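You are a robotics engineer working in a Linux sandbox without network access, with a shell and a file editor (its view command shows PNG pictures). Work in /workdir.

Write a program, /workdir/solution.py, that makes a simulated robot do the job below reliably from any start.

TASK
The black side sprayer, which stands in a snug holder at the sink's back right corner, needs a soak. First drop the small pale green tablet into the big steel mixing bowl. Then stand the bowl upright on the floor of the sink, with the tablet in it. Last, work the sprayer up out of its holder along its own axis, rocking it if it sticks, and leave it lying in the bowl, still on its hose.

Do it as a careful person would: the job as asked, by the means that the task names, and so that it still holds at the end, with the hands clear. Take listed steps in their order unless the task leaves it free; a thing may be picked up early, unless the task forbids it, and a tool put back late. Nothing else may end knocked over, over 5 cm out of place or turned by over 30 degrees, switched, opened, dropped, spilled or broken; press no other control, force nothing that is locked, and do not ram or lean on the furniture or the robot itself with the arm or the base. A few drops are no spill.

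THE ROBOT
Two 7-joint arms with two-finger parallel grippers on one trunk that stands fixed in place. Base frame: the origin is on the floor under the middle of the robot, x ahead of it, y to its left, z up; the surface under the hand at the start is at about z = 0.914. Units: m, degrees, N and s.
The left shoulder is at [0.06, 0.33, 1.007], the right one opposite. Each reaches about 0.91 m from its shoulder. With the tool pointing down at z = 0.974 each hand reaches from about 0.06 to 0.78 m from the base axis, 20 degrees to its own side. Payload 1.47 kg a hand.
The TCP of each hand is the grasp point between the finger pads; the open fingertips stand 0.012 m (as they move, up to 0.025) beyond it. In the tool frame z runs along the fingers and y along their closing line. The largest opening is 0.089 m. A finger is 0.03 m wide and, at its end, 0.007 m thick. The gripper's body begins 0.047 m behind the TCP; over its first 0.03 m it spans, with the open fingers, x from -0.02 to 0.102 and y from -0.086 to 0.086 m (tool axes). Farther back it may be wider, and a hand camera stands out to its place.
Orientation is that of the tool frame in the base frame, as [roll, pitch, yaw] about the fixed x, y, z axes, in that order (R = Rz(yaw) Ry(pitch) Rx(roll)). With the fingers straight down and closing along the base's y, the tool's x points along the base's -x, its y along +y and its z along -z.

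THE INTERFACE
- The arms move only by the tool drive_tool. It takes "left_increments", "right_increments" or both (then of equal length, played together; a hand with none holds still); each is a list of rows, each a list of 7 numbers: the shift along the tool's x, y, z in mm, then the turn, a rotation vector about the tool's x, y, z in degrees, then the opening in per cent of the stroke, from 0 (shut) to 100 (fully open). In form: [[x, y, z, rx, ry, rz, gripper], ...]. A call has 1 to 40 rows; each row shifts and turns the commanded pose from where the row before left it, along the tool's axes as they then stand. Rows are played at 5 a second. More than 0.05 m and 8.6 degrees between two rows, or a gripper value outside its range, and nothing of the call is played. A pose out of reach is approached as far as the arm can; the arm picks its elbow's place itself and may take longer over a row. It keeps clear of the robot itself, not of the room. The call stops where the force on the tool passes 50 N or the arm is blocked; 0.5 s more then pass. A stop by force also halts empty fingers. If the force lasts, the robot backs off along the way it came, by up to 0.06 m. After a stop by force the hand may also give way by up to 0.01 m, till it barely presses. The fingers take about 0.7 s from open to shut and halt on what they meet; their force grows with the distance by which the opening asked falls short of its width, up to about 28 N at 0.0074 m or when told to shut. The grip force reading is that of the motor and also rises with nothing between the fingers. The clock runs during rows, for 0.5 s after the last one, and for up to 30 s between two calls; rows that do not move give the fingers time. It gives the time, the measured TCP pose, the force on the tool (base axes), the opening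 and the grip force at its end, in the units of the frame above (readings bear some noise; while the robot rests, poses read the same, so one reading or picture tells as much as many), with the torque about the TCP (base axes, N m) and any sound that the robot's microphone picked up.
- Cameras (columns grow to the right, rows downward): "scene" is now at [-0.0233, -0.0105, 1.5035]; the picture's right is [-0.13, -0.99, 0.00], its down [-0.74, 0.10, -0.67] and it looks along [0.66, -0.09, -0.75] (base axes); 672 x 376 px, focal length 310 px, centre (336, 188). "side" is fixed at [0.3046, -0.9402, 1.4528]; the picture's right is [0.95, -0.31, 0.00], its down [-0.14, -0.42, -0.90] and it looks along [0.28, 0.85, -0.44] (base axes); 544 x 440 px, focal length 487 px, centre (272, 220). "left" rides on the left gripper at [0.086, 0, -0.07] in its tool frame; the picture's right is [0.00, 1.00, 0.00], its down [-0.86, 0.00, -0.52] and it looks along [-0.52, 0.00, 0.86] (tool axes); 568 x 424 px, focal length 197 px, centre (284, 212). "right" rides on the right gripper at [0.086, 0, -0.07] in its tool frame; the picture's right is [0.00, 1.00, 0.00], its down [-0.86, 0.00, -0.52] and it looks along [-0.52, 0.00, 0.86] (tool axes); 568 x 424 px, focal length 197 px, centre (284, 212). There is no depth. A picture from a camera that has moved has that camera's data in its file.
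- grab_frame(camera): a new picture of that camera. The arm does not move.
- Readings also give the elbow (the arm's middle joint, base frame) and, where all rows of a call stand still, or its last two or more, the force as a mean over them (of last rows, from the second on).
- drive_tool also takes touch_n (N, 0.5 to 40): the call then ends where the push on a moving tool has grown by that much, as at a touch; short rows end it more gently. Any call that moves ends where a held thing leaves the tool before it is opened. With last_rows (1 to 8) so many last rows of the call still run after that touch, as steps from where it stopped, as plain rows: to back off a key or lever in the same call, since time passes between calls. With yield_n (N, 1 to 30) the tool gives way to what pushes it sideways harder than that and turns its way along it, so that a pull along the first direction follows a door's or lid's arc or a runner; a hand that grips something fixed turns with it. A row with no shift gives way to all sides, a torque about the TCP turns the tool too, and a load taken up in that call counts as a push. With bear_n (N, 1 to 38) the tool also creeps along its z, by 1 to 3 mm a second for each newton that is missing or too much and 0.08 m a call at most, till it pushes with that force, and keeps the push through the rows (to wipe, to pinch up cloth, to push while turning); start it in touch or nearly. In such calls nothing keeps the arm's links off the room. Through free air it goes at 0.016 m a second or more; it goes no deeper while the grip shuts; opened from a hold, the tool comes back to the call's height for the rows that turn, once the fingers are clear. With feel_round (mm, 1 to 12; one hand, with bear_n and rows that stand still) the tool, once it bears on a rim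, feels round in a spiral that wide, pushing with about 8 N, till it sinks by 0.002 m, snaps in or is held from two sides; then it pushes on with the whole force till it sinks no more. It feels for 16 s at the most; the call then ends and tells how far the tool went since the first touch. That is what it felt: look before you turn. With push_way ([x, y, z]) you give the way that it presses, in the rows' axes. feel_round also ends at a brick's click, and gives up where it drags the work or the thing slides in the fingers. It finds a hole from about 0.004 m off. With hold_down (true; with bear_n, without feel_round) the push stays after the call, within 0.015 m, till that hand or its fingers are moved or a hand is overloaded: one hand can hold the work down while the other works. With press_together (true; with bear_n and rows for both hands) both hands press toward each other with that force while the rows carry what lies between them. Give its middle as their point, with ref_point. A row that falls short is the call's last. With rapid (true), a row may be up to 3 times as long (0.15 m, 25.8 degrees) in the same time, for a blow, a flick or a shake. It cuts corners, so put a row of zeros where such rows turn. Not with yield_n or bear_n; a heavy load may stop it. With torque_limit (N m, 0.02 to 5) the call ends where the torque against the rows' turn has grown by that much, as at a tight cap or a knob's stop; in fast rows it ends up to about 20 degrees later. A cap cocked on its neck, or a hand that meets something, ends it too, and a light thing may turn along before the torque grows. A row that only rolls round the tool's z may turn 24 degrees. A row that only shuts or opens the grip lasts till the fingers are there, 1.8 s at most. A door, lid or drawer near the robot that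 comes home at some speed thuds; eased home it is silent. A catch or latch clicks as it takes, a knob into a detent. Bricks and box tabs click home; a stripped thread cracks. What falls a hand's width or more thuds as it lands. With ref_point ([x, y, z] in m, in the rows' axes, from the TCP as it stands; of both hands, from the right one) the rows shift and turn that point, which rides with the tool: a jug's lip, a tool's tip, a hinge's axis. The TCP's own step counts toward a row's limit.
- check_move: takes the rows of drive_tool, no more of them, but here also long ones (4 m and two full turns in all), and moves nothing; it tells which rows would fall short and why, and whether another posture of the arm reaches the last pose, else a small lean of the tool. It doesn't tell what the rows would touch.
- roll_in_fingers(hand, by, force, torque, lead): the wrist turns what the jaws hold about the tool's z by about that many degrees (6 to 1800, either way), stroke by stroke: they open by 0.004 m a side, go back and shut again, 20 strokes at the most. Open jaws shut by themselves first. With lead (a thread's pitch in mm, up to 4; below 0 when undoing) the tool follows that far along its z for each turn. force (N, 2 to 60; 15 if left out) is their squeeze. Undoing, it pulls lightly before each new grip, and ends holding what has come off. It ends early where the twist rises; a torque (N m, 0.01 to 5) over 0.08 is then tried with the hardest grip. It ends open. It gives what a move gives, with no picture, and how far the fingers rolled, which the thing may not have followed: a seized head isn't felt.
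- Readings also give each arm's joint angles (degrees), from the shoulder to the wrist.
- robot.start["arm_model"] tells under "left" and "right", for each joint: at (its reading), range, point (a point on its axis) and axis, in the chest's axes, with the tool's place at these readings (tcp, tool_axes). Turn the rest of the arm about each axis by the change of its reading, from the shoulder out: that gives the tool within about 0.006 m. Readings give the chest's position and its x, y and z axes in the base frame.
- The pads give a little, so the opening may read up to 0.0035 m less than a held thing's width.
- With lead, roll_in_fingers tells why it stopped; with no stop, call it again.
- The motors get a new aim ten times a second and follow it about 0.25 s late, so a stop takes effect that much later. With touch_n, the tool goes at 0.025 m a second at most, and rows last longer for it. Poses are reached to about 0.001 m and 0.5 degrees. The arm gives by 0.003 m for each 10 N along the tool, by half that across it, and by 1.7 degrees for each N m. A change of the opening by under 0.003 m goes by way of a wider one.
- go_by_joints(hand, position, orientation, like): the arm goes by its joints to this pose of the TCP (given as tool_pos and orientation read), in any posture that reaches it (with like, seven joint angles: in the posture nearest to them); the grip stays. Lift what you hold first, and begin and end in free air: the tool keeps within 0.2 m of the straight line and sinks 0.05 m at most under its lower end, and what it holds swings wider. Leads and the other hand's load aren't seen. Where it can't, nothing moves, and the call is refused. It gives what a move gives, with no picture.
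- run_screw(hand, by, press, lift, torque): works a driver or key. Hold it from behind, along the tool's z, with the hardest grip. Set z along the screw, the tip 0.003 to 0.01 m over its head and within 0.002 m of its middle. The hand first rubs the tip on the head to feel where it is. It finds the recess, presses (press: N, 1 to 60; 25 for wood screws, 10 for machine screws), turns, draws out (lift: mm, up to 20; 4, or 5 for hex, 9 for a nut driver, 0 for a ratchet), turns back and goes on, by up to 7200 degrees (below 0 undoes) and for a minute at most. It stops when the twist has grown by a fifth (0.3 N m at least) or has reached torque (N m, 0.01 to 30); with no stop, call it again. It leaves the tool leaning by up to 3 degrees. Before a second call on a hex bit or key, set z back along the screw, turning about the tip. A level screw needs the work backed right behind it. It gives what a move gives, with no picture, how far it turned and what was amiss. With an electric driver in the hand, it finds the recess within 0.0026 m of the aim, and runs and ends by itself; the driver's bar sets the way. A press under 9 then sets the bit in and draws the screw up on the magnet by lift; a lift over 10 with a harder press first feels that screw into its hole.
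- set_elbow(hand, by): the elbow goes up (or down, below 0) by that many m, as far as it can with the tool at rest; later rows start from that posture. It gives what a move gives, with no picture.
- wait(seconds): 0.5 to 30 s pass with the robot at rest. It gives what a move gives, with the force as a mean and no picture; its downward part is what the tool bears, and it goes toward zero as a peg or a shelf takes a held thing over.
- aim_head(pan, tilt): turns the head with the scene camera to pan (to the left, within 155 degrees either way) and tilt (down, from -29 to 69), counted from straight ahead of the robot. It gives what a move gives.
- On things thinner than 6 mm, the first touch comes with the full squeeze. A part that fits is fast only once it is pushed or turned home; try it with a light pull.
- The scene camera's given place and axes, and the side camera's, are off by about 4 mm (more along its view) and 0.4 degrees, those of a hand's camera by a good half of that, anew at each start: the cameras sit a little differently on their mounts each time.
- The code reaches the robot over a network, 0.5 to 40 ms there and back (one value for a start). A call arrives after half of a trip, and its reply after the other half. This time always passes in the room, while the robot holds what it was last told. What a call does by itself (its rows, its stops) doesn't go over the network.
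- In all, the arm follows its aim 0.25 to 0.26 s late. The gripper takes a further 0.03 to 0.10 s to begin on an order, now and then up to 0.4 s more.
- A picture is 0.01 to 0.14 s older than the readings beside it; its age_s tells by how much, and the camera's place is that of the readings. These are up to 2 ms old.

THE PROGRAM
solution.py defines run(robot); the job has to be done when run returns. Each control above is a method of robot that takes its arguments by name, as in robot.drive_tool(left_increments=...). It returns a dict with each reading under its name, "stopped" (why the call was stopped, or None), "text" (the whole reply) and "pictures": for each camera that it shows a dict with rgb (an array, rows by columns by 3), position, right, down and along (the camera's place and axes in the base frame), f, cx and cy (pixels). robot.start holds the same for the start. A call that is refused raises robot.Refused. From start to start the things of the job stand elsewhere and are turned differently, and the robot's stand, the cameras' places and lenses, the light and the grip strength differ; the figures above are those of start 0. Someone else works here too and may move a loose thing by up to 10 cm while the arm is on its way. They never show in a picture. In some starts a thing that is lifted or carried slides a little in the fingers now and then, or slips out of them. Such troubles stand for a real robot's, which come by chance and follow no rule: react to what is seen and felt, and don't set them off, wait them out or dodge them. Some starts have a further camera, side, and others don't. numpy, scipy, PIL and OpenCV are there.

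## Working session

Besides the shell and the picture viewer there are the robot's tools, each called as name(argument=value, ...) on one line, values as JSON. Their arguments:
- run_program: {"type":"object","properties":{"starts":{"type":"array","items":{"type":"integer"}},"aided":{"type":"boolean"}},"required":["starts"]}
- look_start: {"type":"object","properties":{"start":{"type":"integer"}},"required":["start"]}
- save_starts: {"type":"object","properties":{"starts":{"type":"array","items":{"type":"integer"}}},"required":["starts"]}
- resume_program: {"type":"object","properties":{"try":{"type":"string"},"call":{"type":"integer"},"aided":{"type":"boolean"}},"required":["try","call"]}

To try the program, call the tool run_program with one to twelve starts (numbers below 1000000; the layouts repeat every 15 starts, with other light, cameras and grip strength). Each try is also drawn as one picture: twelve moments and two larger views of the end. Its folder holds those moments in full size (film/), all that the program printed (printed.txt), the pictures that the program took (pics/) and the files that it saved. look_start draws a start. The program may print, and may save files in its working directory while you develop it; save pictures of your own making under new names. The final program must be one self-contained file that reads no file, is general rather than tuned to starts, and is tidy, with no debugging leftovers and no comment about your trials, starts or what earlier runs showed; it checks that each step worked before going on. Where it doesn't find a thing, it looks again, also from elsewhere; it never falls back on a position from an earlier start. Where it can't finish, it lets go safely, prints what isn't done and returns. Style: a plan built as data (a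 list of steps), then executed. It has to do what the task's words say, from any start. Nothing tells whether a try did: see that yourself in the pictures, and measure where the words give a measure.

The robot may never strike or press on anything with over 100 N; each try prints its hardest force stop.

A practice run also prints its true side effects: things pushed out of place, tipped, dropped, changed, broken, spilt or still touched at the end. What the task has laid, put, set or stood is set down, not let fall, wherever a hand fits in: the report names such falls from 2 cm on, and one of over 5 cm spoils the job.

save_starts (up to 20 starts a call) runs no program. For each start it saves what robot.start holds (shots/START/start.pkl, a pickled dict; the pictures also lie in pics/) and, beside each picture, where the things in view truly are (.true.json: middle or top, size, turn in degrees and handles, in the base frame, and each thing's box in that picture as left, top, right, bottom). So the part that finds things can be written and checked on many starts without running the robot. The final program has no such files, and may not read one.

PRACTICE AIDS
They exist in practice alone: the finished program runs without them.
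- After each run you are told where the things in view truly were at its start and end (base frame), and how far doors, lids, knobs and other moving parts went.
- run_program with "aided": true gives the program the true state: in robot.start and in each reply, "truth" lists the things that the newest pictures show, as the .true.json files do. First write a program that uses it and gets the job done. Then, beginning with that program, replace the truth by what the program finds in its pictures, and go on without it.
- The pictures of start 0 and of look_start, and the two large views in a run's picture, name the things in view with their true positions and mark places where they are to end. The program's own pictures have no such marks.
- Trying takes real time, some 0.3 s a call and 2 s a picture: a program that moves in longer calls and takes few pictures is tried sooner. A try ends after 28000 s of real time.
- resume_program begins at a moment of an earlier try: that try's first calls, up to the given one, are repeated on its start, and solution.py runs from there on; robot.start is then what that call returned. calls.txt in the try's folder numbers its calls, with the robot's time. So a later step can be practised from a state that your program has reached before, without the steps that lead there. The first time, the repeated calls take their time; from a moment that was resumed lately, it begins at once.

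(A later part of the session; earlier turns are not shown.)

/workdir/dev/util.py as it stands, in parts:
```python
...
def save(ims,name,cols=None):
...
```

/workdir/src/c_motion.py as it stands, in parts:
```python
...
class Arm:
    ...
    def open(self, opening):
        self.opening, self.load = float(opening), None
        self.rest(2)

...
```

```bash
cd /workdir && cat src/d_job.py src/e_steps.py
```

```text
# ---------------------------------------------------------------- what is known of the room

HEAD_VIEWS = [(0, 45), (-30, 45), (25, 45), (-10, 58), (45, 45)]


class Job:
    """The robot, and where the things were last seen."""

    def __init__(self, robot):
        self.robot = robot
        self.left, self.right = self.arms = Arm(robot, "left"), Arm(robot, "right")
        self.arm = self.right
        self.sink = self.bowl = self.tablet = self.holder = None
        self.bowl_inspected = self.tablet_in_bowl = self.sprayer_in_bowl = False
        self.not_tablets = []

    def choose_arm(self, arm):
        """Work with this arm, and get the other one out of its way."""
        if arm is not self.arm:
            self.arm.park()
        self.arm = arm
        return arm

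    def nearer_arm(self, *points):
        return min(self.arms, key=lambda arm: max(apart(point, arm.shoulder) for point in points))

    def high_over(self, point):
        """The point at the travelling height, or in front of it where the spout is in the way."""
        x, y = self.sink.local(point)
        return self.sink.point(min(x, -0.09) if abs(y) < 0.22 else x, y, TRAVEL_Z)

    def view_of(self, point):
        """A pose from which the working hand looks down on the point."""
        position = self.high_over(point)
        lean = min(200 * apart(position, point), 15)
        return Pose(position, tool_axes(self.arm.heading_to(position), lean, 180))

    def back_out(self):
        """Draw the working hand back along its fingers, then up to the travelling height."""
        arm = self.arm
        if arm.pose.position[2] < TRAVEL_Z - 0.01:
            clear = arm.pose.back(0.06).back_to(SINK_Z + BOWL_HEIGHT + 0.04)
            high = Pose(self.high_over(clear.position), clear.axes)
            arm.move(clear, high, step=0.025)

    def head_pictures(self):
        for arm in self.arms:
            arm.park()
        for pan, tilt in HEAD_VIEWS:
            self.robot.aim_head(pan=pan, tilt=tilt)
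            yield Picture(self.robot.grab_frame(camera="scene")["pictures"]["scene"])

    def hand_pictures(self):
        for x, y in ((-0.1, -0.85), (-0.1, -0.55), (0.1, -0.6), (0.08, -0.85), (-0.08, -0.2), (-0.08, 0.2)):
            point = self.sink.point(x, y, COUNTER_Z)
            arm = self.choose_arm(self.left if self.sink.holds(point) else self.right)
            arm.tuck(arm.heading_to(point))
            arm.move(self.view_of(point))
            yield arm.look()

    def search(self, thing, spot):
        """Look from one place after the other till spot finds the thing."""
        if not any(map(spot, self.head_pictures())) and not any(map(spot, self.hand_pictures())):
            raise Setback(f"the {thing} is nowhere to be seen")

    def spot_bowl(self, picture, near=None, reach=0.16):
        """Look for the bowl near a point, or else all over the counter and the sink."""
        def may_stand_at(points):
            if points[0, 0, 2] < COUNTER_Z:
                return self.sink.holds(points, BOWL_LIP - 0.025)
            return self.sink.borders(points)

        regions = [(near, reach)] if near is not None else [(self.sink.point(0, -0.75, COUNTER_Z), 0.5),
                                                            (self.sink.point(0, 0, SINK_Z), 0.32)]
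        place, score = max((find_bowl(picture, *region, may_stand_at) for region in regions), key=lambda fit: fit[1])
        if score > 0.46:
            self.bowl = place
        return score > 0.46

    def spot_tablet(self, picture, near=None):
        """Look for the tablet in the bowl, on the counter and in the sink."""
        floors = [(self.bowl[2] + BOWL_FLOOR, lambda place: apart(place, self.bowl) < 0.08),
                  (COUNTER_Z, self.sink.borders), (SINK_Z, self.sink.holds)]
        for floor_z, covers in floors:
            found = [tablet for tablet in find_green_tablets(picture, floor_z)
                     if covers(tablet.place) and (near is None or np.linalg.norm(tablet.place - near) < 0.16)
                     and all(apart(tablet.place, place) > 0.03 for place in self.not_tablets)]
            if found:
                self.tablet = min(found, key=lambda tablet: tablet.misfit)
                self.tablet_in_bowl = floor_z == floors[0][0]
                return True
        return False

    def clearance(self, pose):
        """The gripper's least distance from the furniture and the bowl."""
        balls = pose.position + GRIPPER[:, :3] @ pose.axes.T
        (x, y), z = self.sink.local(balls), balls[:, 2]
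        to_wall = np.min([x - SINK_FRONT, SINK_BACK - 0.02 - x, y - SINK_RIGHT, SINK_LEFT - y], axis=0)
        gaps = [np.hypot(np.maximum(to_wall, 0), np.maximum(z - COUNTER_Z, 0)), z - SINK_Z, COUNTER_BACK - x]
        gaps.append(self.sink.distance_to(FIXTURES, balls))
        from_bowl = np.linalg.norm((balls - self.bowl)[:, :2], axis=1)
        gaps += [np.hypot(from_bowl - radius, z - self.bowl[2] - height) for height, radius in BOWL_PROFILE]
        return float(np.min(np.array(gaps) - GRIPPER[:, 3]))

    def best_grasp(self, choices):
        """Of (cost, pose) pairs, the cheapest pose that the arm reaches with a free way in."""
        arm, rated = self.arm, []
        for cost, pose in choices:
            twist = abs(wrap(heading_of(pose.axes[:, 0]) - arm.heading_to(pose.position)))
            if twist < 150 and arm.can_take(pose) and arm.can_take(pose.shifted(UP * 0.035)):
                gap = min(self.clearance(pose.back_to(z)) for z in np.linspace(pose.position[2], TRAVEL_Z, 8))
                if gap > 0:
                    rated.append((cost + 100 * max(0.0, 0.035 - gap) + pose.angle_to(arm.pose) / 150, pose))
        if not rated:
            raise Setback("there is no room for the hand")
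        return min(rated, key=lambda choice: choice[0])[1]

    def close_in(self, thing, grasp_now, spot, stops):
        """Bring the open hand to a grasp, looking again at each stop; rise and aim anew if the thing has moved."""
        arm = self.arm
        for _ in range(5):
            grasp = grasp_now()
            arm.move(grasp.back_to(TRAVEL_Z))
            if not spot(arm.look()):
                return False
            aimed, grasp = grasp, grasp_now()
            if apart(aimed.position, grasp.position) > 0.03 or aimed.angle_to(grasp) > 25:
                continue
            for stop in stops:
                if arm.feel(grasp.back(stop), 4.0) or not spot(arm.look()):
                    break
                aimed, grasp = grasp, grasp_now()
                if apart(aimed.position, grasp.position) > 0.012:
                    break
            else:
                arm.feel(grasp, 4.0)
                if np.linalg.norm(arm.pose.position - grasp.position) < 0.006:
                    return True
            arm.move(arm.pose.back_to(TRAVEL_Z), step=0.02)
        raise Setback(f"the hand could not get round the {thing}")


# ---------------------------------------------------------------- looking round

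def locate_sink(job):
    if job.sink is None:
        fits = map(find_sink, job.head_pictures())
        job.sink = job.left.sink = job.right.sink = next((sink for sink, score in fits if score > 0.27), None)
    if job.sink is None:
        raise Setback("the sink is nowhere to be seen")


def locate_bowl(job):
    job.search("bowl", job.spot_bowl)


def hover_over_bowl(job):
    """Bring the working hand over the bowl as it now stands. Gives a picture from there."""
    arm = job.arm
    if arm.tucked_toward is not None:
        arm.tuck(arm.heading_to(job.bowl))
    for _ in range(4):
        aimed = job.bowl
        arm.move(job.view_of(aimed), step=0.03)
        for picture in arm.looks():
            if job.spot_bowl(picture, aimed):
                break
        else:
            break
        if apart(job.bowl, aimed) < 0.04:
            return picture
    raise Setback("the bowl is not where it was seen")


def inspect_bowl(job):
    """See that the bowl stands upright, and what is in it."""
    job.choose_arm(job.left if job.bowl[2] == SINK_Z else job.right)
    picture = hover_over_bowl(job)
    job.sprayer_in_bowl = sprayer_lies_in(picture, job.bowl)
    if not job.sprayer_in_bowl:
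        job.tablet_in_bowl = False
        any(job.spot_tablet(view, job.bowl) for view in chain([picture], job.arm.looks()))
    job.bowl_inspected = True


def park_hands(job):
    job.back_out()
    for arm in job.arms:
        arm.park()


def hands_are_clear(job):
    return all(arm.load is None and arm.tucked_toward is not None for arm in job.arms)


# ---------------------------------------------------------------- the tablet

def tablet_grasps(tablet):
    """Grasps with the fingertips just over the floor; those square to the tablet and upright cost least."""
    for turn in range(0, 360, 30):
        for lean in (0, 8, 16, 24, 32, 40, -8, -16, -24):
            axes = tool_axes(tablet.yaw + turn, lean, 180)
            height = 0.003 + 0.024 * abs(axes[2, 2]) + 0.015 * abs(axes[2, 0])
            position = at_height(tablet.place - 0.018 * axes[:, 2], tablet.place[2] + height)
            yield abs(lean) / 30 + (1.5 if turn % 90 else 0.0), Pose(position, axes)


def pick_up_tablet(job):
    if job.arm.load:
        return
    job.search("tablet", job.spot_tablet)
    if job.tablet_in_bowl:
        return
    arm = job.choose_arm(job.nearer_arm(job.tablet.place, job.bowl))
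    arm.tuck(arm.heading_to(job.tablet.place))
    arm.opening = 65.0
    if not job.close_in("tablet", lambda: job.best_grasp(tablet_grasps(job.tablet)),
                        lambda picture: job.spot_tablet(picture, job.tablet.place), stops=(0.09, 0.03)):
        job.not_tablets.append(job.tablet.place)
        raise Setback("the tablet is not where it seemed to be")
    arm.grip("tablet", 0.010, 0.045)
    arm.move(arm.pose.back_to(TRAVEL_Z), step=0.025)


def put_tablet_in_bowl(job):
    arm = job.arm
    if not arm.load:
        return
    hover_over_bowl(job)
    floor = Pose(job.bowl + UP * BOWL_FLOOR, tool_axes(arm.heading_to(job.bowl), 14, 180)).back(0.029)
    arm.move(floor.shifted(UP * (BOWL_HEIGHT + 0.01)))
    if not arm.feel(floor.shifted(UP * 0.02), 3.0):
        arm.feel(floor.shifted(-UP * 0.005), 3.0, step=0.003)
    if arm.pose.position[2] > floor.position[2] + 0.018:
        raise Setback("the hand touched something before the bowl's floor")
    arm.move(arm.pose.shifted(UP * 0.003))
    arm.open(55)
    arm.move(floor.shifted(UP * (BOWL_HEIGHT + 0.01)), step=0.025)


# ---------------------------------------------------------------- the bowl

def rim_grasp(arm, bowl, heading):
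    """The fingers astride the wall, on the side from which the heading points to the bowl's middle."""
    position = bowl - level(heading) * (BOWL_WALL - 0.004) + UP * (BOWL_HEIGHT - 0.014)
    return Pose(position, tool_axes(heading, BOWL_WALL_LEAN, 90 * arm.side))


def lift_bowl(job, arm):
    if arm.load:
        return
    job.choose_arm(arm).tuck(arm.heading_to(job.bowl))
    arm.opening = 65.0

    def grasp_now():
        return job.best_grasp((abs(turn) / 40, rim_grasp(arm, job.bowl, arm.heading_to(job.bowl) + turn))
                              for turn in range(-120, 121, 15))

    if not job.close_in("bowl's rim", grasp_now, lambda picture: job.spot_bowl(picture, job.bowl), stops=(0.055,)):
        raise Setback("the bowl is not where it was seen")
    arm.grip("bowl", 0.004, 0.03)
    arm.move(arm.pose.shifted(UP * 0.035), step=0.01)
    if arm.rest()[2] > -1.5:
        arm.feel(arm.resting_pose, 2.5, step=0.003)
        arm.open(65)
        raise Setback("the hand does not bear the bowl's weight")


def stand_bowl(job, spot, heading, by_way_of=()):
    """Carry the bowl to the spot, lower it till it stands and let go."""
    arm = job.arm
    arm.move(*(rim_grasp(arm, place, heading) for place in (*by_way_of, spot + UP * 0.035)), step=0.02, turn=4.0)
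    arm.resting_pose = rim_grasp(arm, spot, heading)
    if not arm.feel(arm.resting_pose.shifted(-UP * 0.03), 3.0, step=0.003):
        raise Setback("the bowl found no floor")
    arm.open(55)
    job.bowl = spot
    job.back_out()


def left_hand_reaches_bowl(job):
    arm = job.left
    return not job.right.load and arm.can_take(rim_grasp(arm, job.bowl, arm.heading_to(job.bowl)).shifted(UP * 0.04))


def hand_bowl_over(job):
    """If only the right hand reaches the bowl, it stands the bowl next to the sink for the left one."""
    if not job.left.load and not left_hand_reaches_bowl(job):
        spot = job.sink.point(-0.07, SINK_RIGHT - 0.16, COUNTER_Z)
        lift_bowl(job, job.right)
        stand_bowl(job, spot, job.right.heading_to(spot))


def stand_bowl_in_sink(job):
    """The spot is off the drain, and far enough from the holder for the hose to come in flat."""
    lift_bowl(job, job.left)
    way = [job.sink.point(-0.03, y, COUNTER_Z + 0.035) for y in (SINK_RIGHT, SINK_RIGHT + 0.19)]
    stand_bowl(job, job.sink.point(-0.03, X_Y, SINK_Z), job.sink.yaw - 55, way if job.bowl[2] > SINK_Z else ())


def bowl_stands_in_sink(job):
    """Whether it stands on the sink's floor where the hand has room over it."""
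    x, y = job.sink.local(job.bowl)
    return job.bowl[2] == SINK_Z and job.left.load != "bowl" and x < 0.03 and -0.22 < y < 0.12
```

```bash
cd /workdir && cat src/f_sprayer.py src/g_plan.py; cat dev/x3.py dev/hook.py dev/build.sh dev/sm.py
```

```text
# ---------------------------------------------------------------- the sprayer

GRIP_LEAN = 75.0
X_OFF, X_TURN, X_Y = 0.015, -15, -0.04


def spot_standing_sprayer(job, pictures, near, reach):
    foot, contrast = find_standing_sprayer(pictures, near, reach)
    if contrast > 0.45:
        job.holder = foot
    return contrast > 0.45


def handle_grasp(job):
    """The fingers round the handle, below the trigger, with the camera hanging over the sink."""
    position = at_height(job.holder, HANDLE_Z)
    headings = np.linspace(job.sink.yaw, job.left.heading_to(position), 5)
    poses = [Pose(position, tool_axes(heading, GRIP_LEAN)) for heading in headings]
    return next((pose for pose in poses if job.left.can_take(pose, stretch=0.641)), poses[-1])


def grip_sprayer(job):
    arm = job.choose_arm(job.left)
    if arm.load:
        return
    corner = job.sink.point(SINK_BACK, SINK_RIGHT + 0.05, COUNTER_Z)
    if not any(spot_standing_sprayer(job, [picture], corner, 0.09) for picture in job.head_pictures()):
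        raise Setback("the sprayer is not seen in its holder")
    heading = arm.heading_to(job.holder)
    arm.tuck(heading)
    grasp = handle_grasp(job)
    arm.swing(grasp.back(0.14).shifted(UP * 0.06), [-heading - 45, 25, 55, 105, -150, 25, -45])
    arm.open(75)
    pictures = []
    for view in (grasp.back(0.12).shifted(grasp.axes[:, 1] * 0.05), grasp.back(0.06)):
        arm.move(view)
        pictures.append(arm.look())
    if not spot_standing_sprayer(job, pictures, job.holder, 0.04):
        raise Setback("the hand does not see the sprayer")
    grasp = handle_grasp(job)
    arm.move(grasp.back(0.055))
    if arm.feel(grasp, 5.0):
        raise Setback("the hand touched something on its way to the sprayer")
    arm.grip("sprayer", 0.028, 0.042)


def work_sprayer_out(job):
    """Draw it up along its axis in short pulls, giving way to side forces and rocking it where it sticks."""
    arm = job.arm
    upright = arm.pose.axes
    for _ in range(24):
        if arm.pose.position[2] > HANDLE_Z + 0.05:
            return
        side_force = arm.rest() * [1, 1, 0]
        eased = Pose(arm.pose.position + side_force * 0.0002, upright)
        if np.linalg.norm(side_force) > 4.0:
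            arm.move(eased)
        elif arm.feel(eased.shifted(UP * 0.02), 12.0, step=0.003):
            stuck, mouth = arm.pose, job.holder + UP * 0.03
            arm.move(*(stuck.turned(level(heading), 3.0, mouth) for heading in (0, 180, 90, 270)), stuck,
                     step=0.002, turn=1.5)
    arm.open(75)
    raise Setback("the sprayer stays stuck in its holder")


def carry_sprayer_over_bowl(job):
    """Draw hose by lifting, then tip the sprayer over in an arc, so that the hose always pulls along it."""
    arm, sink = job.arm, job.sink
    if arm.pose.axes[2, 2] > -0.5:
        heading = heading_of(arm.pose.axes[:, 2])
        arm.move(Pose(job.holder + UP * 0.44 - level(heading) * 0.10, tool_axes(heading, 88)),
                 Pose(sink.point(0.0, -0.22, COUNTER_Z + 0.38), tool_axes(heading, 75, -35)), step=0.02, turn=5.0)
        arm.move(Pose(sink.point(-0.08, -0.14, COUNTER_Z + 0.20), tool_axes(sink.yaw, 35, -95)), step=0.02, turn=5.0)
        arm.raise_elbow()
    arm.move(laying_pose(job).shifted(UP * 0.17), step=0.02, turn=5.0)
    arm.resting_pose = laying_pose(job)


def laying_pose(job):
    """The sprayer across the bowl's middle, head first and on its side, with the hose toward the holder."""
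    along = heading_of(job.bowl - job.holder)
    pose = Pose(job.bowl + UP * 0.08 + level(along) * X_OFF, tool_axes(along, -30))
    return pose.turned(pose.axes[:, 0], X_TURN, pose.position)


def lay_sprayer_in_bowl(job):
    """Lower it till the bowl bears it: a tug of the hose also ends a move, but the next one goes on."""
    arm = job.arm
    for height in (0.17, 0.11):
        arm.move(laying_pose(job).shifted(UP * height), step=0.012, turn=5.0)
        if not job.spot_bowl(arm.look(), job.bowl):
            raise Setback("the bowl is not where it was seen")
    lying = laying_pose(job)
    arm.move(lying.shifted(UP * 0.10), step=0.012)
    for _ in range(8):
        before = arm.pose.position[2]
        arm.feel(lying.shifted(-UP * 0.03), 4.0, step=0.003)
        if before - 0.004 < arm.pose.position[2] < lying.position[2] + 0.015:
            break
    if arm.pose.position[2] > lying.position[2] + 0.025:
        raise Setback("the sprayer touched something before the bowl's floor")
    arm.open(70)
    job.back_out()


# ---------------------------------------------------------------- the plan

Step = namedtuple("Step", "goal actions is_done")

PLAN = [
    Step("find the sink and the bowl",
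         [locate_sink, locate_bowl, inspect_bowl],
         lambda job: job.bowl_inspected),
    Step("drop the tablet into the bowl",
         [pick_up_tablet, put_tablet_in_bowl, inspect_bowl],
         lambda job: job.tablet_in_bowl),
    Step("stand the bowl in the sink",
         [hand_bowl_over, stand_bowl_in_sink, inspect_bowl],
         bowl_stands_in_sink),
    Step("lay the sprayer in the bowl",
         [grip_sprayer, work_sprayer_out, carry_sprayer_over_bowl, lay_sprayer_in_bowl, inspect_bowl],
         lambda job: job.sprayer_in_bowl),
    Step("take the hands clear",
         [park_hands],
         hands_are_clear),
]
ATTEMPTS_PER_STEP = 5


def attempt(job, actions):
    """Carry out the actions. After a setback with empty hands, the room has to be looked at afresh."""
    try:
        for action in actions:
            action(job)
    except (Setback, job.robot.Refused) as trouble:
        print(f"Setback: {trouble}")
        job.bowl_inspected &= job.arm.load is not None


def free_hand(job):
    """Get an empty hand out of wherever a setback has left it."""
    if not job.arm.load and job.arm.pose.position[2] < TRAVEL_Z - 0.01:
        job.arm.open(65)
        job.back_out()


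def set_load_down(job):
    arm = job.arm
    if arm.load:
        arm.move(arm.resting_pose.back_to(arm.pose.position[2]), step=0.02, turn=4.0)
        arm.feel(arm.resting_pose, 6.0, step=0.004)
        arm.open(65)


def run(robot):
    job = Job(robot)
    attempts = Counter()
    while True:
        remaining = list(dropwhile(lambda step: step.is_done(job), PLAN))
        if not remaining:
            print("The sprayer lies in the bowl in the sink, with the tablet.")
            return
        step = remaining[0]
        attempts[step.goal] += 1
        if attempts[step.goal] > ATTEMPTS_PER_STEP * (3 if step is PLAN[0] else 1):
            break
        print(f"Step: {step.goal}")
        attempt(job, [free_hand, *step.actions])
    attempt(job, [set_load_down])
    attempt(job, [free_hand, park_hands])
    print("Not done: " + "; ".join(step.goal for step in remaining[:-1]))
def _dev_run(robot):
    global X_OFF,X_TURN,X_Y
    t={x['name']:x for x in robot.start['truth']}; k=tuple(np.round(t['steel mixing bowl']['centre'][:2],2))
    tab={(0.62,-0.27):(0.02,-15,-0.04),(0.6,-0.21):(0.02,-15,-0.12),(0.48,-0.19):(0.02,-10,-0.12),(0.75,-0.24):(0.02,-10,-0.17)}
    X_OFF,X_TURN,X_Y=min(tab.items(),key=lambda e:apart(e[0],k))[1]; print(X_OFF,X_TURN,X_Y)
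    _run(robot)


# ======== development logging (not in the final file)
import pickle as _pk
_run = run
class _Spy:
    def __init__(s, r):
        s.r = r; s.start = r.start; s.Refused = r.Refused; s.f = open('log.txt', 'w', buffering=1); s.n = 0; s.truth = {}; s.now = r.start; s.calls = 0; s.shown = {}; s.tr(r.start)
    def tr(s, rep):
        for x in rep.get('truth') or []:
            s.truth[x['name']] = x
            t = '%s %s yaw %s tilt %s %s' % (x['name'][-7:], x.get('centre') or x.get('top'), x.get('yaw'), x.get('tilt'), x.get('foot_top_z'))
            if s.shown.get(x['name']) != t: s.shown[x['name']] = t; print('      TRUE', t, file=s.f)
    def __getattr__(s, name):
        def call(**kw):
            s.calls += 1
            n = getattr(s.r, name)(**kw)
            f = lambda v, k: ' '.join(('%.' + str(k) + 'f') % a for a in v)
            if name in ('drive_tool', 'go_by_joints', 'set_elbow'):
                s.now = n
                h = kw.get('hand') or ('left' if 'left_increments' in kw else 'right')
                ex = [l[:120] for l in n['text'].split('\n') if not l.startswith(('left_', 'right_', 'time', 'chest', 'head', 'left joints', 'right joints'))]
                print(s.calls, n['time'], h[0], name[0] + ('t' if 'touch_n' in kw else ''), f(np.array(n[h + '_tool_pos']) * 1000, 0), '|', f(n[h + '_orientation'], 0), 'F', f(n[h + '_contact_force'], 1), 'T', f(n[h + '_torque'], 2), 'w%.1f' % (n[h + '_width'] * 1000), 'J', f(n[h + '_joint angles'], 0), *ex, file=s.f)
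            s.tr(n)
            if name == 'grab_frame':
                s.n += 1; cam = kw['camera']
                print(s.calls, 'PIC', s.n, cam, file=s.f)
            return n
        return call
def _wrap(name, fmt):
    fn = globals()[name]
    def w(*a, **k):
        r = fn(*a, **k)
        if hasattr(r, '__next__'): r = list(r)
        with np.printoptions(precision=3, suppress=True): print('   ', name, fmt(r), file=_spy.f)
        return r
    globals()[name] = w
def run(robot):
    global _spy, print
    _spy = _Spy(robot)
    for n in ('find_sink', 'find_bowl', 'find_standing_sprayer'): _wrap(n, lambda r: '%s %.2f' % (np.array(r[0]), r[1]))
    for n in ('find_green_tablets', 'find_white_tablets'):
        if n in globals(): _wrap(n, lambda r: ' '.join('%s %d %.2f' % t for t in r))
    _wrap('sprayer_lies_in', str)
    import builtins
    def print(*a, **k):
        if 'file' in k or not str(a[0]).startswith('Step'): builtins.print(*a, **k)
        if 'file' not in k: builtins.print('##', *a, file=_spy.f)
    globals().get('_dev_run', _run)(_spy)
#!/bin/sh
# build.sh final | dev [extra files]
cd /workdir; m=$1; shift
if [ "$m" = final ]; then cat src/[a-g]_*.py > solution.py; else cat src/[a-g]_*.py dev/hook.py "$@" > solution.py; fi
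python3 -c "import ast;ast.parse(open('/workdir/solution.py').read())" && wc -l solution.py
"""summary of runs: final truth, setbacks, least link clearance"""
import sys,glob,re; sys.path.insert(0,'/workdir/dev')
from util import load
from kin import Kin
exec(open('/workdir/src/a_head.py').read())
d0,_=load(0); K={h[0]:Kin(d0,h) for h in('left','right')}
for r in sorted(sum([glob.glob('/workdir/runs/%s*'%a) for a in sys.argv[1:]],[])):
    st=int(r.split('start')[1]); S=Sink(*load(st%15)[1]['sink']['top'][:2],0); L=open(r+'/log.txt').read().split('\n'); worst=(9,); T={}; fm=0
    for l in L:
        m=re.match(r'(\d+) \S+ ([lr]) .* F (\S+ \S+ \S+) .* J ((?:-?\d+ ?){7})',l)
        if m:
            tcp,R,P,A=K[m[2]].fk([float(x) for x in m[4].split()]); fm=max(fm,np.linalg.norm([float(x) for x in m[3].split()]))
            pts=np.vstack([np.linspace(a,b,6) for a,b in ((P[1],P[3]),(P[3],P[5]),(P[5],tcp-R[:,2]*0.247))])
            x,y=S.local(pts); z=pts[:,2]; tw=np.min([x-SINK_FRONT,SINK_BACK-x,y-SINK_RIGHT,SINK_LEFT-y],axis=0); tw=np.maximum(tw,COUNTER_FRONT-x)
            for nm,g in (('counter',np.hypot(np.maximum(tw,0),np.maximum(z-COUNTER_Z,0))),('tap',S.distance_to(FIXTURES,pts)),('cab',S.distance_to(CABINETS,pts))):
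                if g.min()<worst[0]: worst=(round(g.min(),3),nm,'pt',int(g.argmin()),'call',m[1])
        m=re.match(r' +TRUE +(sprayer|ng bowl|tablet) (\[.*?\]) yaw (\S+) tilt (\S+)',l)
        if m: T[m[1]]=(np.array(eval(m[2])),m[3],m[4])
    o=''
    if 'sprayer' in T: o='spr r %.3f z %.3f yaw %s tilt %s; bowl tilt %s'%(apart(T['sprayer'][0],T['ng bowl'][0]),T['sprayer'][0][2],*T['sprayer'][1:],T['ng bowl'][2])
    print(r[14:],o,'| link',*worst,'| Fmax %.0f'%fm,'| leant',sum('leant' in l for l in L),'| setbacks',sum('Setback' in l for l in L),'| sounds',sum('sound' in l or 'heard' in l for l in L))
```

```bash
cd /workdir && cat src/b_vision.py; cat dev/util.py dev/ed.py dev/lg.sh; ls runs | tail -20; ls runs/012_start27 runs/012_start27/film
```

```text
# ---------------------------------------------------------------- seeing

class Picture:
    """A picture with its camera."""

    def __init__(self, data, from_hand=False):
        self.rgb = np.asarray(data["rgb"], np.float32)
        self.position = np.asarray(data["position"], float)
        self.axes = np.array([data["right"], data["down"], data["along"]], float)
        self.focal = float(data["f"])
        self.centre = np.array([data["cx"], data["cy"]], float) - 0.5
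        self.shade = np.log(self.rgb + 12.0)
        self.black = self.rgb.max(axis=2) < 0.42 * np.median(self.rgb.max(axis=2))
        self.gripper = np.zeros(self.black.shape, np.float32)
        if from_hand:
            fingers_row, body_row = (int(self.centre[1] + self.focal * slope) for slope in (0.07, 0.70))
            solid = ndimage.binary_opening(self.black[fingers_row:], np.ones((7, 7)))
            self.gripper[fingers_row:] = ndimage.binary_dilation(solid, np.ones((9, 9)))
            self.gripper[body_row:] = 1

    def pixels(self, points):
        local = (np.asarray(points, float) - self.position) @ self.axes.T
        depth = local[..., 2:]
        pixels = self.centre + self.focal * local[..., :2] / np.maximum(depth, 0.01)
        return np.where(depth > 0.01, pixels, -1e3).astype(np.float32)

    def rays(self, pixels):
        flat = (np.asarray(pixels, float) - self.centre) / self.focal
        return flat @ self.axes[:2] + self.axes[2]

    def on_plane(self, pixels, z):
        rays = self.rays(pixels)
        return self.position + rays * (z - self.position[2]) / np.minimum(rays[..., 2:], -1e-3)

    def sample(self, image, points):
        """The image's values at a 2-D array of points, and which of these are in view."""
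        pixels = self.pixels(points)
        seen = cv2.remap(1 - self.gripper, pixels, None, cv2.INTER_LINEAR) > 0.99
        return cv2.remap(image, pixels, None, cv2.INTER_LINEAR, borderMode=cv2.BORDER_REPLICATE), seen


def level_grid(centre, half_x, half_y, cell, yaw=0.0):
    """A level grid of points round the centre; its first index runs along the heading yaw."""
    xs, ys = (np.arange(-round(half / cell), round(half / cell) + 1) * cell for half in (half_x, half_y))
    return np.asarray(centre, float) + xs[:, None, None] * level(yaw) + ys[None, :, None] * level(yaw + 90)


def slopes(image, blur):
    """The image's slopes along its first and its second index."""
    image = cv2.GaussianBlur(image, (0, 0), blur)
    return cv2.Sobel(image, cv2.CV_32F, 0, 1) / 8, cv2.Sobel(image, cv2.CV_32F, 1, 0) / 8


def mottling(picture):
    """Near 1 on speckled stone, near 0 on plain steel and along clean edges."""
    down, across = slopes(picture.shade.mean(axis=2), 1.0)
    a, b, c = (cv2.GaussianBlur(v, (0, 0), 2.0) for v in (down * down, down * across, across * across))
    weakest = np.sqrt(np.maximum((a + c) / 2 - np.hypot((a - c) / 2, b), 0))
    return np.clip((weakest - 0.005) / 0.012, 0, 1).astype(np.float32)


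def find_sink(picture):
    """Fit the sink's straight edges, its plain inside and the stone to its right. Gives (Sink, score)."""
    cell = 0.005
    mottled = mottling(picture)
    front, right = SINK_FRONT - SINK_FLANGE, SINK_RIGHT - SINK_FLANGE

    def box_mean(image, x0, x1, y0, y1):
        size = [2 * round((high - low) / cell / 2) + 1 for low, high in ((y0, y1), (x0, x1))]
        shift = np.float32([[1, 0, -(y0 + y1) / 2 / cell], [0, 1, -(x0 + x1) / 2 / cell]])
        return cv2.warpAffine(cv2.blur(image, size), shift, image.shape[::-1])

    def straight_edges(grid):
        shade, seen = picture.sample(picture.shade, grid)
        runs = (cv2.blur(slope, size) for slope, size in zip(slopes(shade, 0.7), ((25, 1), (1, 25))))
        strengths = (np.linalg.norm(run, axis=2) * seen for run in runs)
        return [strength / (strength + 0.08) for strength in strengths]

    def best_at(yaw):
        grid = level_grid([0.6, 0.3, COUNTER_Z], 0.7, 1.0, cell, yaw)
        along, across = straight_edges(grid)
        floor_along, floor_across = straight_edges(grid + UP * (SINK_Z - COUNTER_Z))
        stone, seen = picture.sample(mottled, grid)
        edges = [box_mean(along, x, x, SINK_RIGHT, 0.2) for x in (front, SINK_FRONT, SINK_BACK)]
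        edges += [box_mean(across, front, SINK_BACK, y, y) for y in (right, SINK_RIGHT)]
        edges += [box_mean(floor_along, SINK_BACK, SINK_BACK, -0.3, SINK_LEFT),
                  box_mean(floor_across, 0.0, SINK_BACK, SINK_LEFT, SINK_LEFT)]
        plain, stone = (1 - stone) * seen, stone * seen
        areas = [box_mean(plain, SINK_FRONT + 0.03, SINK_BACK - 0.06, SINK_RIGHT, SINK_LEFT),
                 box_mean(plain, SINK_FRONT, SINK_BACK, SINK_RIGHT, SINK_RIGHT + 0.1),
                 box_mean(stone, front, SINK_BACK, right - 0.1, right)]
        score = np.mean(edges, axis=0) * np.prod(areas, axis=0) ** 0.5
        index = np.unravel_index(np.nanargmax(score), score.shape)
        return Sink(*grid[index][:2], yaw), float(score[index])

    rough = max(map(best_at, np.arange(-24.0, 25.0, 3.0)), key=lambda fit: fit[1])[0]
    return max(map(best_at, rough.yaw + np.arange(-2.0, 2.1, 0.5)), key=lambda fit: fit[1])


def find_bowl(picture, near, reach, allowed):
    """Fit the lip of an upright bowl whose foot is level with a point and within reach of it.

    The lip is a round edge with colder colours inside than outside. Gives the foot's middle and a score.
    """
    cell = 0.002 if reach < 0.3 else 0.004
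    outer = BOWL_LIP + 0.021
    grid = level_grid(near + UP * BOWL_HEIGHT, reach + outer, reach + outer, cell)
    shade, seen = picture.sample(picture.shade, grid)
    seen = seen.astype(np.float32)
    offsets = level_grid([0, 0, 0], outer, outer, cell)
    radius, angle = np.hypot(offsets[..., 0], offsets[..., 1]), np.arctan2(offsets[..., 1], offsets[..., 0])

    ring = sum(weight * np.exp(-0.5 * ((radius - r) / 0.0023) ** 2)
               for r, weight in ((BOWL_LIP, 1.0), (BOWL_WALL, 0.3)))
    ring /= ring.sum()
    dx, dy = slopes(shade, 0.9)
    xx, xy, yy = ((a * b).sum(axis=2) * seen for a, b in ((dx, dx), (dx, dy), (dy, dy)))
    norm = xx + yy + 0.02 ** 2
    edge = (cv2.filter2D((xx - yy) / norm, -1, ring * np.cos(2 * angle))
            + cv2.filter2D(2 * xy / norm, -1, ring * np.sin(2 * angle)))

    def warmth_in(region):
        share = cv2.filter2D(seen, -1, region / region.sum())
        warmth = cv2.filter2D((shade[..., 0] - shade[..., 2]) * seen, -1, region / region.sum())
        return warmth / np.maximum(share, 0.01), share

    colder = 0
    for twelfth in range(12):
        sector = np.floor(angle / np.pi * 6) % 12 == twelfth
        inside, inside_seen = warmth_in(sector & (np.abs(radius - BOWL_LIP + 0.012) < 0.009))
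        outside, outside_seen = warmth_in(sector & (np.abs(radius - BOWL_LIP - 0.012) < 0.009))
        colder += np.clip((outside - inside) / 0.09, -1, 1) * np.minimum(inside_seen, outside_seen) / 12

    score = np.sqrt(np.maximum(edge, 0) * np.maximum(colder, 0)) / np.maximum(cv2.filter2D(seen, -1, ring), 0.65)
    score *= allowed(grid) & (np.hypot(grid[..., 0] - near[0], grid[..., 1] - near[1]) < reach)
    index = np.unravel_index(score.argmax(), score.shape)
    return at_height(grid[index], near[2]), float(score[index])


Tablet = namedtuple("Tablet", "place yaw misfit")


def find_green_tablets(picture, floor_z):
    """Pale green patches of about the tablet's size, taken to lie at floor_z."""
    red, green, blue = np.moveaxis(cv2.GaussianBlur(picture.shade, (0, 0), 0.7), 2, 0)
    greenness = green - np.maximum(0.7 * red + 0.3 * blue, 0.3 * red + 0.7 * blue)
    labels, _ = ndimage.label(greenness > 0.11)
    usual = np.median(green)
    for label, box in enumerate(ndimage.find_objects(labels), 1):
        patch = labels[box] == label
        if patch.sum() < 10:
            continue
        patch &= greenness[box] > 0.55 * np.percentile(greenness[box][patch], 80)
        pixels = np.argwhere(patch)[:, ::-1] + [box[1].start, box[0].start]
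        corners = (pixels[:, None] + [(-0.4, 0), (0.4, 0), (0, -0.4), (0, 0.4)]).reshape(-1, 2)
        points = picture.on_plane(corners, floor_z + TABLET_SIZE[2] - 0.002)[:, :2]
        middle, sides, yaw = cv2.minAreaRect((points * 1000).astype(np.float32))
        if sides[0] < sides[1]:
            sides, yaw = sides[::-1], yaw + 90
        size_error = np.abs(np.log(np.maximum(sides, 1) / 1000 / TABLET_SIZE[:2])).max()
        too_dark = max(0.0, usual - 0.1 - np.median(green[box][patch]))
        too_vivid = max(0.0, np.median((green - np.minimum(red, blue))[box][patch]) - 0.6)
        misfit = float(size_error + min(2 * too_dark + 2 * too_vivid, 0.35))
        if misfit < 0.8:
            yield Tablet(at_height(np.array(middle) / 1000, floor_z), yaw, misfit)


def outline_contrast(picture, feet, band):
    """How much darker than beside it the picture is in the outline of a sprayer standing at each foot."""
    heights = np.linspace(SPRAYER_PROFILE[0, 0], SPRAYER_PROFILE[-1, 0], 33)
    radii = np.interp(heights, *SPRAYER_PROFILE.T)
    toward = (feet - picture.position) * [1, 1, 0]
    toward = (toward / np.linalg.norm(toward, axis=1, keepdims=True))[:, None]
    aside = np.cross(toward, UP)
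    arc = np.radians(np.linspace(-60, 60, 9))[:, None]
    outward = np.concatenate([aside + 0 * radii[:, None], -aside + 0 * radii[:, None],
                              aside * np.sin(arc) - toward * np.cos(arc)], axis=1)
    radii = np.r_[radii, radii, np.full(len(arc), radii[0])][:, None]
    axis = feet[:, None] + np.r_[heights, heights, np.zeros(len(arc))][:, None] * UP
    grey = picture.shade.mean(axis=2)
    inner, outer = (picture.sample(grey, axis + outward * (radii + step))[0] for step in (-band, band))
    return np.clip(outer - inner, -0.7, 0.7).mean(axis=1)


def find_standing_sprayer(pictures, near, reach):
    """Fit the outline of the sprayer in its holder. Gives its foot and the least contrast in any picture."""
    foot = at_height(near, COUNTER_Z)
    for half, cell, band in ((reach, 0.003, 0.006), (0.012, 0.0007, 0.002)):
        feet = level_grid(foot, half, half, cell).reshape(-1, 3)
        score = np.mean([outline_contrast(picture, feet, band) for picture in pictures], axis=0)
        foot = feet[score >= score.max() - 0.01].mean(axis=0)
    return foot, min(float(outline_contrast(picture, foot[None], 0.005)[0]) for picture in pictures)


def sprayer_lies_in(picture, bowl):
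    """Whether a picture from above shows a long black body within the bowl's lip."""
    grid = level_grid(bowl + UP * BOWL_HEIGHT / 2, 0.2, 0.2, 0.002)
    black, seen = picture.sample(picture.black.astype(np.float32), grid)
    body = ndimage.binary_opening(ndimage.binary_closing((black > 0.5) & seen, iterations=3), iterations=3)
    labels, count = ndimage.label(body)
    for label in range(1, count + 1):
        middle, sides, _ = cv2.minAreaRect(grid[labels == label][:, :2].astype(np.float32))
        if max(sides) > 0.10 and apart(middle, bowl) < 0.09:
            return True
    return False


import pickle,json,numpy as np,cv2
from PIL import Image
def load(s):
    d=pickle.load(open(f'/workdir/shots/{s}/start.pkl','rb'))
    t={x['name']:x for x in json.load(open(f'/workdir/shots/{s}/pics/000_scene.true.json'))['things']}
    return d,t
def proj(p,X):
    X=np.asarray(X,float)-p['position']
    z=X@p['along']
    return np.stack([p['cx']+p['f']*(X@p['right'])/z,p['cy']+p['f']*(X@p['down'])/z],-1)
def ray(p,u,v):
    d=np.array(p['along'])+np.array(p['right'])*(u-p['cx'])/p['f']+np.array(p['down'])*(v-p['cy'])/p['f']
    return d/np.linalg.norm(d)
def plane_view(p,o,a,b,ra,rb,res):
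    A,B=np.meshgrid(np.arange(ra[0],ra[1],res),np.arange(rb[1],rb[0],-res))
    X=np.array(o)+A[...,None]*np.array(a)+B[...,None]*np.array(b)
    uv=proj(p,X).astype(np.float32)
    uv[((X-p['position'])@p['along'])<0.01]=-10
    return cv2.remap(p['rgb'],uv[...,0]-.5,uv[...,1]-.5,cv2.INTER_CUBIC)
def grid(im,ra,rb,res,step):
    im=im.copy()
    for a in np.arange(np.ceil(ra[0]/step)*step,ra[1],step):
        x=int(round((a-ra[0])/res)); im[::4,min(x,im.shape[1]-1)]=(0,255,255); cv2.putText(im,'%g'%round(a*100,1),(x+1,10),0,0.35,(255,255,0))
    for b in np.arange(np.ceil(rb[0]/step)*step,rb[1],step):
        y=int(round((rb[1]-b)/res)); im[min(y,im.shape[0]-1),::4]=(0,255,255); cv2.putText(im,'%g'%round(b*100,1),(1,y-1),0,0.35,(255,255,0))
    return im
def save(ims,name,cols=None):
    if isinstance(ims,list):
        cols=cols or len(ims)
        h=max(i.shape[0] for i in ims); w=max(i.shape[1] for i in ims)
        ims=[np.dstack([i]*3) if i.ndim==2 else i for i in ims]
        ims=[np.pad(i,((0,h-i.shape[0]),(0,w-i.shape[1]),(0,0))) for i in ims]
        while len(ims)%cols: ims.append(ims[0]*0)
        ims=np.vstack([np.hstack(ims[i:i+cols]) for i in range(0,len(ims),cols)])
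    Image.fromarray(ims.astype(np.uint8)).save('/workdir/'+name)
def loadpic(path):
    p=json.load(open(path[:-4]+'.json'))
    p={k:(np.array(v) if isinstance(v,list) else v) for k,v in p.items()}
    p['rgb']=np.array(Image.open(path).convert('RGB'))
    return p
def sub(f,*pairs):
    f='/workdir/'+f; s=open(f).read()
    for a,b in zip(pairs[::2],pairs[1::2]):
        assert a in s,(f,a)
        s=s.replace(a,b)
    open(f,'w').write(s)
def cut(f,a,b,new):
    f='/workdir/'+f; s=open(f).read(); i=s.index(a); j=s.index(b,i) if b else len(s)
    open(f,'w').write(s[:i]+new+s[j:])
#!/bin/sh
# lg.sh RUN  : compact log
sed 's/ J .*stopped/ stopped/; s/ J [-0-9 ]*$//' /workdir/runs/$1*/log.txt | grep -v PIC | awk '!/TRUE/ || /sprayer|ng bowl| tablet/' | cut -c1-${2:-110}
003_start7
004_start7
005_start7
006_start0
006_start1
006_start11
006_start12
006_start3
006_start4
008_start11
008_start3
009_start3
010_start12
010_start13
010_start22
011_start13
012_start26
012_start27
012_start28
012_start52
runs/012_start27:
calls.txt
film
film.png
log.txt
pics
printed.txt
solution.py

runs/012_start27/film:
00_0s.png
01_13s.png
02_27s.png
03_38s.png
04_58s.png
05_79s.png
06_95s.png
07_122s.png
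08_139s.png
09_155s.png
10_185s.png
11_212s.png
```

View /workdir/runs/012_start27/film.png

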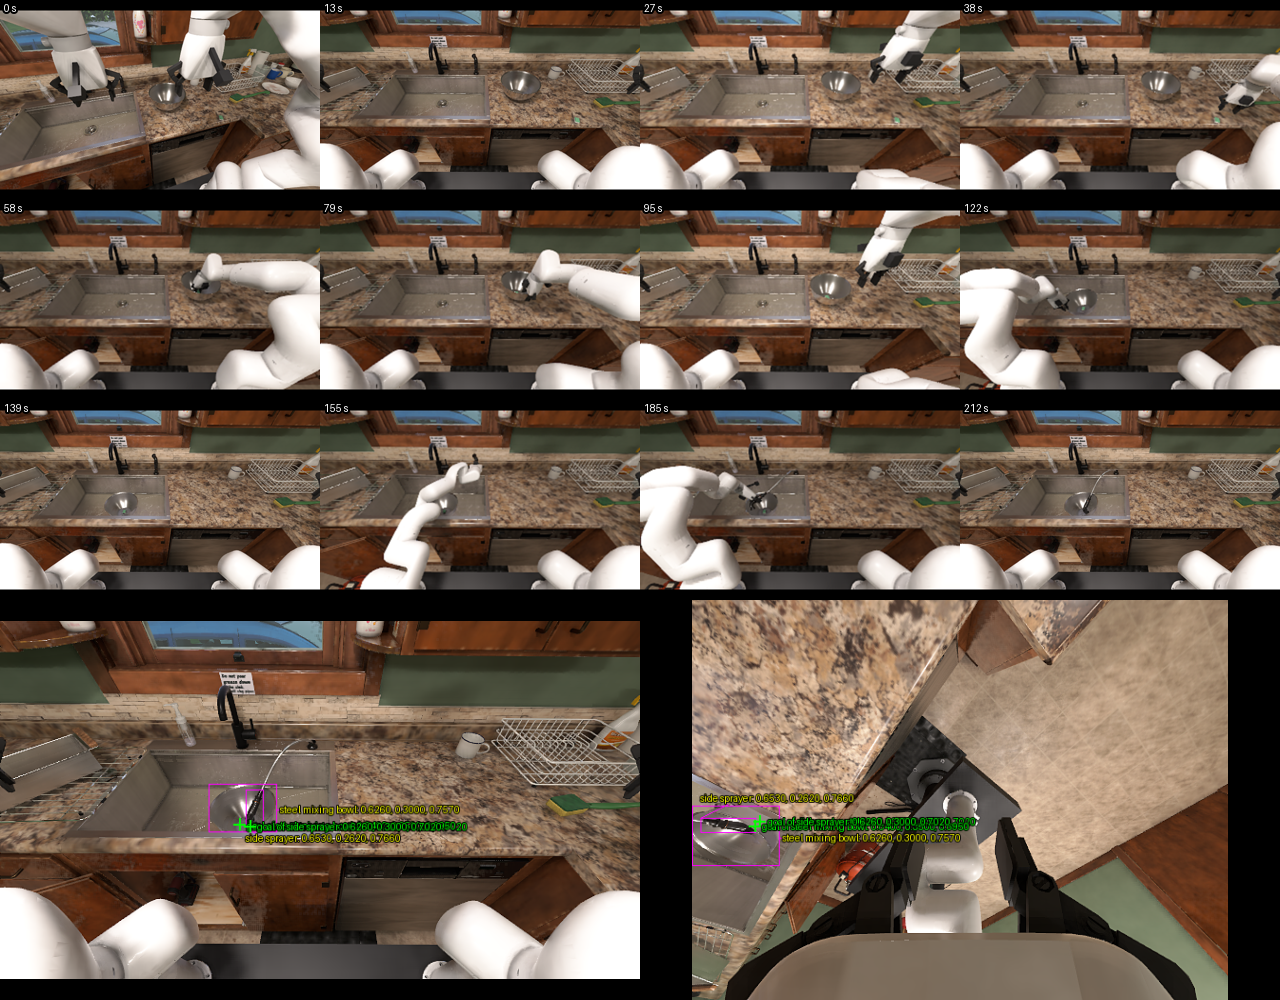

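```bash
cd /workdir && ls runs/012_start27/pics | tail -8; sh dev/lg.sh 012_start27 130 | tail -32
```

```text
102_left.json
102_left.png
120_left.json
120_left.png
122_left.json
122_left.png
137_left.json
137_left.png
    find_bowl [0.626 0.302 0.695] 0.68
98 183.6 l d 613 316 886 | 165 -30 -45 F 0.6 -0.9 -1.9 T -0.03 -0.06 0.01 w35.6
      TRUE sprayer [0.604, 0.309, 0.875] yaw 36.0 tilt 102 [0.816, 0.933]
      TRUE sprayer [0.604, 0.308, 0.875] yaw 36.0 tilt 102 [0.816, 0.933]
    find_bowl [0.626 0.302 0.695] 0.73
100 185.3 l d 611 315 875 | 165 -30 -45 F 0.2 -0.2 -0.4 T -0.03 -0.02 0.02 w35.6
      TRUE sprayer [0.602, 0.308, 0.863] yaw 36.0 tilt 103 [0.804, 0.922]
101 189.2 l dt 614 312 830 | 165 -30 -45 F 1.9 -2.2 0.0 T -0.03 -0.04 0.05 w35.6 stopped in row 17 (left hand): the force on the t
      TRUE sprayer [0.605, 0.305, 0.819] yaw 36.0 tilt 105 [0.757, 0.881]
102 191.5 l dt 617 309 812 | 165 -31 -45 F 3.1 -3.4 0.2 T -0.07 -0.03 0.03 w35.6 stopped in row 9 (left hand): the force on the to
      TRUE sprayer [0.608, 0.301, 0.802] yaw 36.0 tilt 108 [0.736, 0.868]
103 193.2 l dt 618 307 804 | 166 -31 -45 F 3.5 -3.7 1.2 T -0.06 -0.04 0.04 w35.6 stopped in row 6 (left hand): the force on the to
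      TRUE sprayer [0.61, 0.299, 0.793] yaw 35.0 tilt 109 [0.726, 0.861]
104 194.9 l dt 620 305 796 | 166 -32 -45 F 2.1 -3.1 -0.3 T -0.08 -0.03 0.04 w35.6 stopped in row 6 (left hand): the force on the t
      TRUE sprayer [0.612, 0.297, 0.786] yaw 35.0 tilt 111 [0.717, 0.855]
105 196.4 l dt 621 303 790 | 166 -32 -46 F 3.0 -2.4 -0.1 T -0.06 -0.05 0.03 w35.6 stopped in row 5 (left hand): the force on the t
      TRUE sprayer [0.613, 0.294, 0.78] yaw 35.0 tilt 112 [0.711, 0.85]
106 197.9 l dt 623 302 786 | 166 -32 -46 F 3.4 -3.4 1.5 T -0.05 -0.05 0.06 w35.6 stopped in row 5 (left hand): the force on the to
      TRUE sprayer [0.615, 0.293, 0.776] yaw 35.0 tilt 112 [0.706, 0.846]
107 199.4 l dt 624 301 782 | 166 -32 -46 F 3.1 -2.8 1.3 T -0.05 -0.03 0.05 w35.6 stopped in row 5 (left hand): the force on the to
      TRUE sprayer [0.615, 0.293, 0.773] yaw 34.0 tilt 112 [0.702, 0.844]
108 201.4 l d 625 300 783 | 166 -32 -46 F 0.0 -0.3 0.0 T -0.01 -0.02 0.01 w62.5
      TRUE  tablet [0.662, 0.296, 0.706] yaw -167.0 tilt 0 [0.699, 0.714]
      TRUE sprayer [0.653, 0.262, 0.766] yaw 67.0 tilt 126 [0.685, 0.846]
109 205.5 l d 562 351 1113 | 166 -32 -45 F 0.1 -0.4 -0.2 T -0.02 0.04 0.00 w62.5
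110 208.3 l d 560 304 1114 | -180 -13 -3 F 0.5 0.3 0.5 T -0.03 0.02 -0.03 w62.5
    find_bowl [0.624 0.304 0.695] 0.68
    sprayer_lies_in True
## Step: take the hands clear
112 210.2 l g 349 315 1249 | -180 -0 -3 F -0.3 -1.1 0.4 T 0.01 -0.02 0.03 w62.5
113 212.0 l g 250 549 1248 | -180 0 49 F 0.0 -0.1 -0.5 T 0.01 -0.01 0.00 w62.5
## The sprayer lies in the bowl in the sink, with the tablet.
```

```bash
cd /workdir && python3 - <<'E'
import sys,glob; sys.path.insert(0,'dev')
from util import *
ims=[]
for r in sorted(glob.glob('runs/012*'))+['runs/010_start12','runs/010_start22']:
    f=sorted(glob.glob(r+'/pics/*_left.png'))[-1]
    ims.append(np.array(Image.open(f).convert('RGB'))[20:260,160:420].repeat(2,0).repeat(2,1)[::1,::1])
save(ims,'v.png',3)
E
```

```text
(no output)
```

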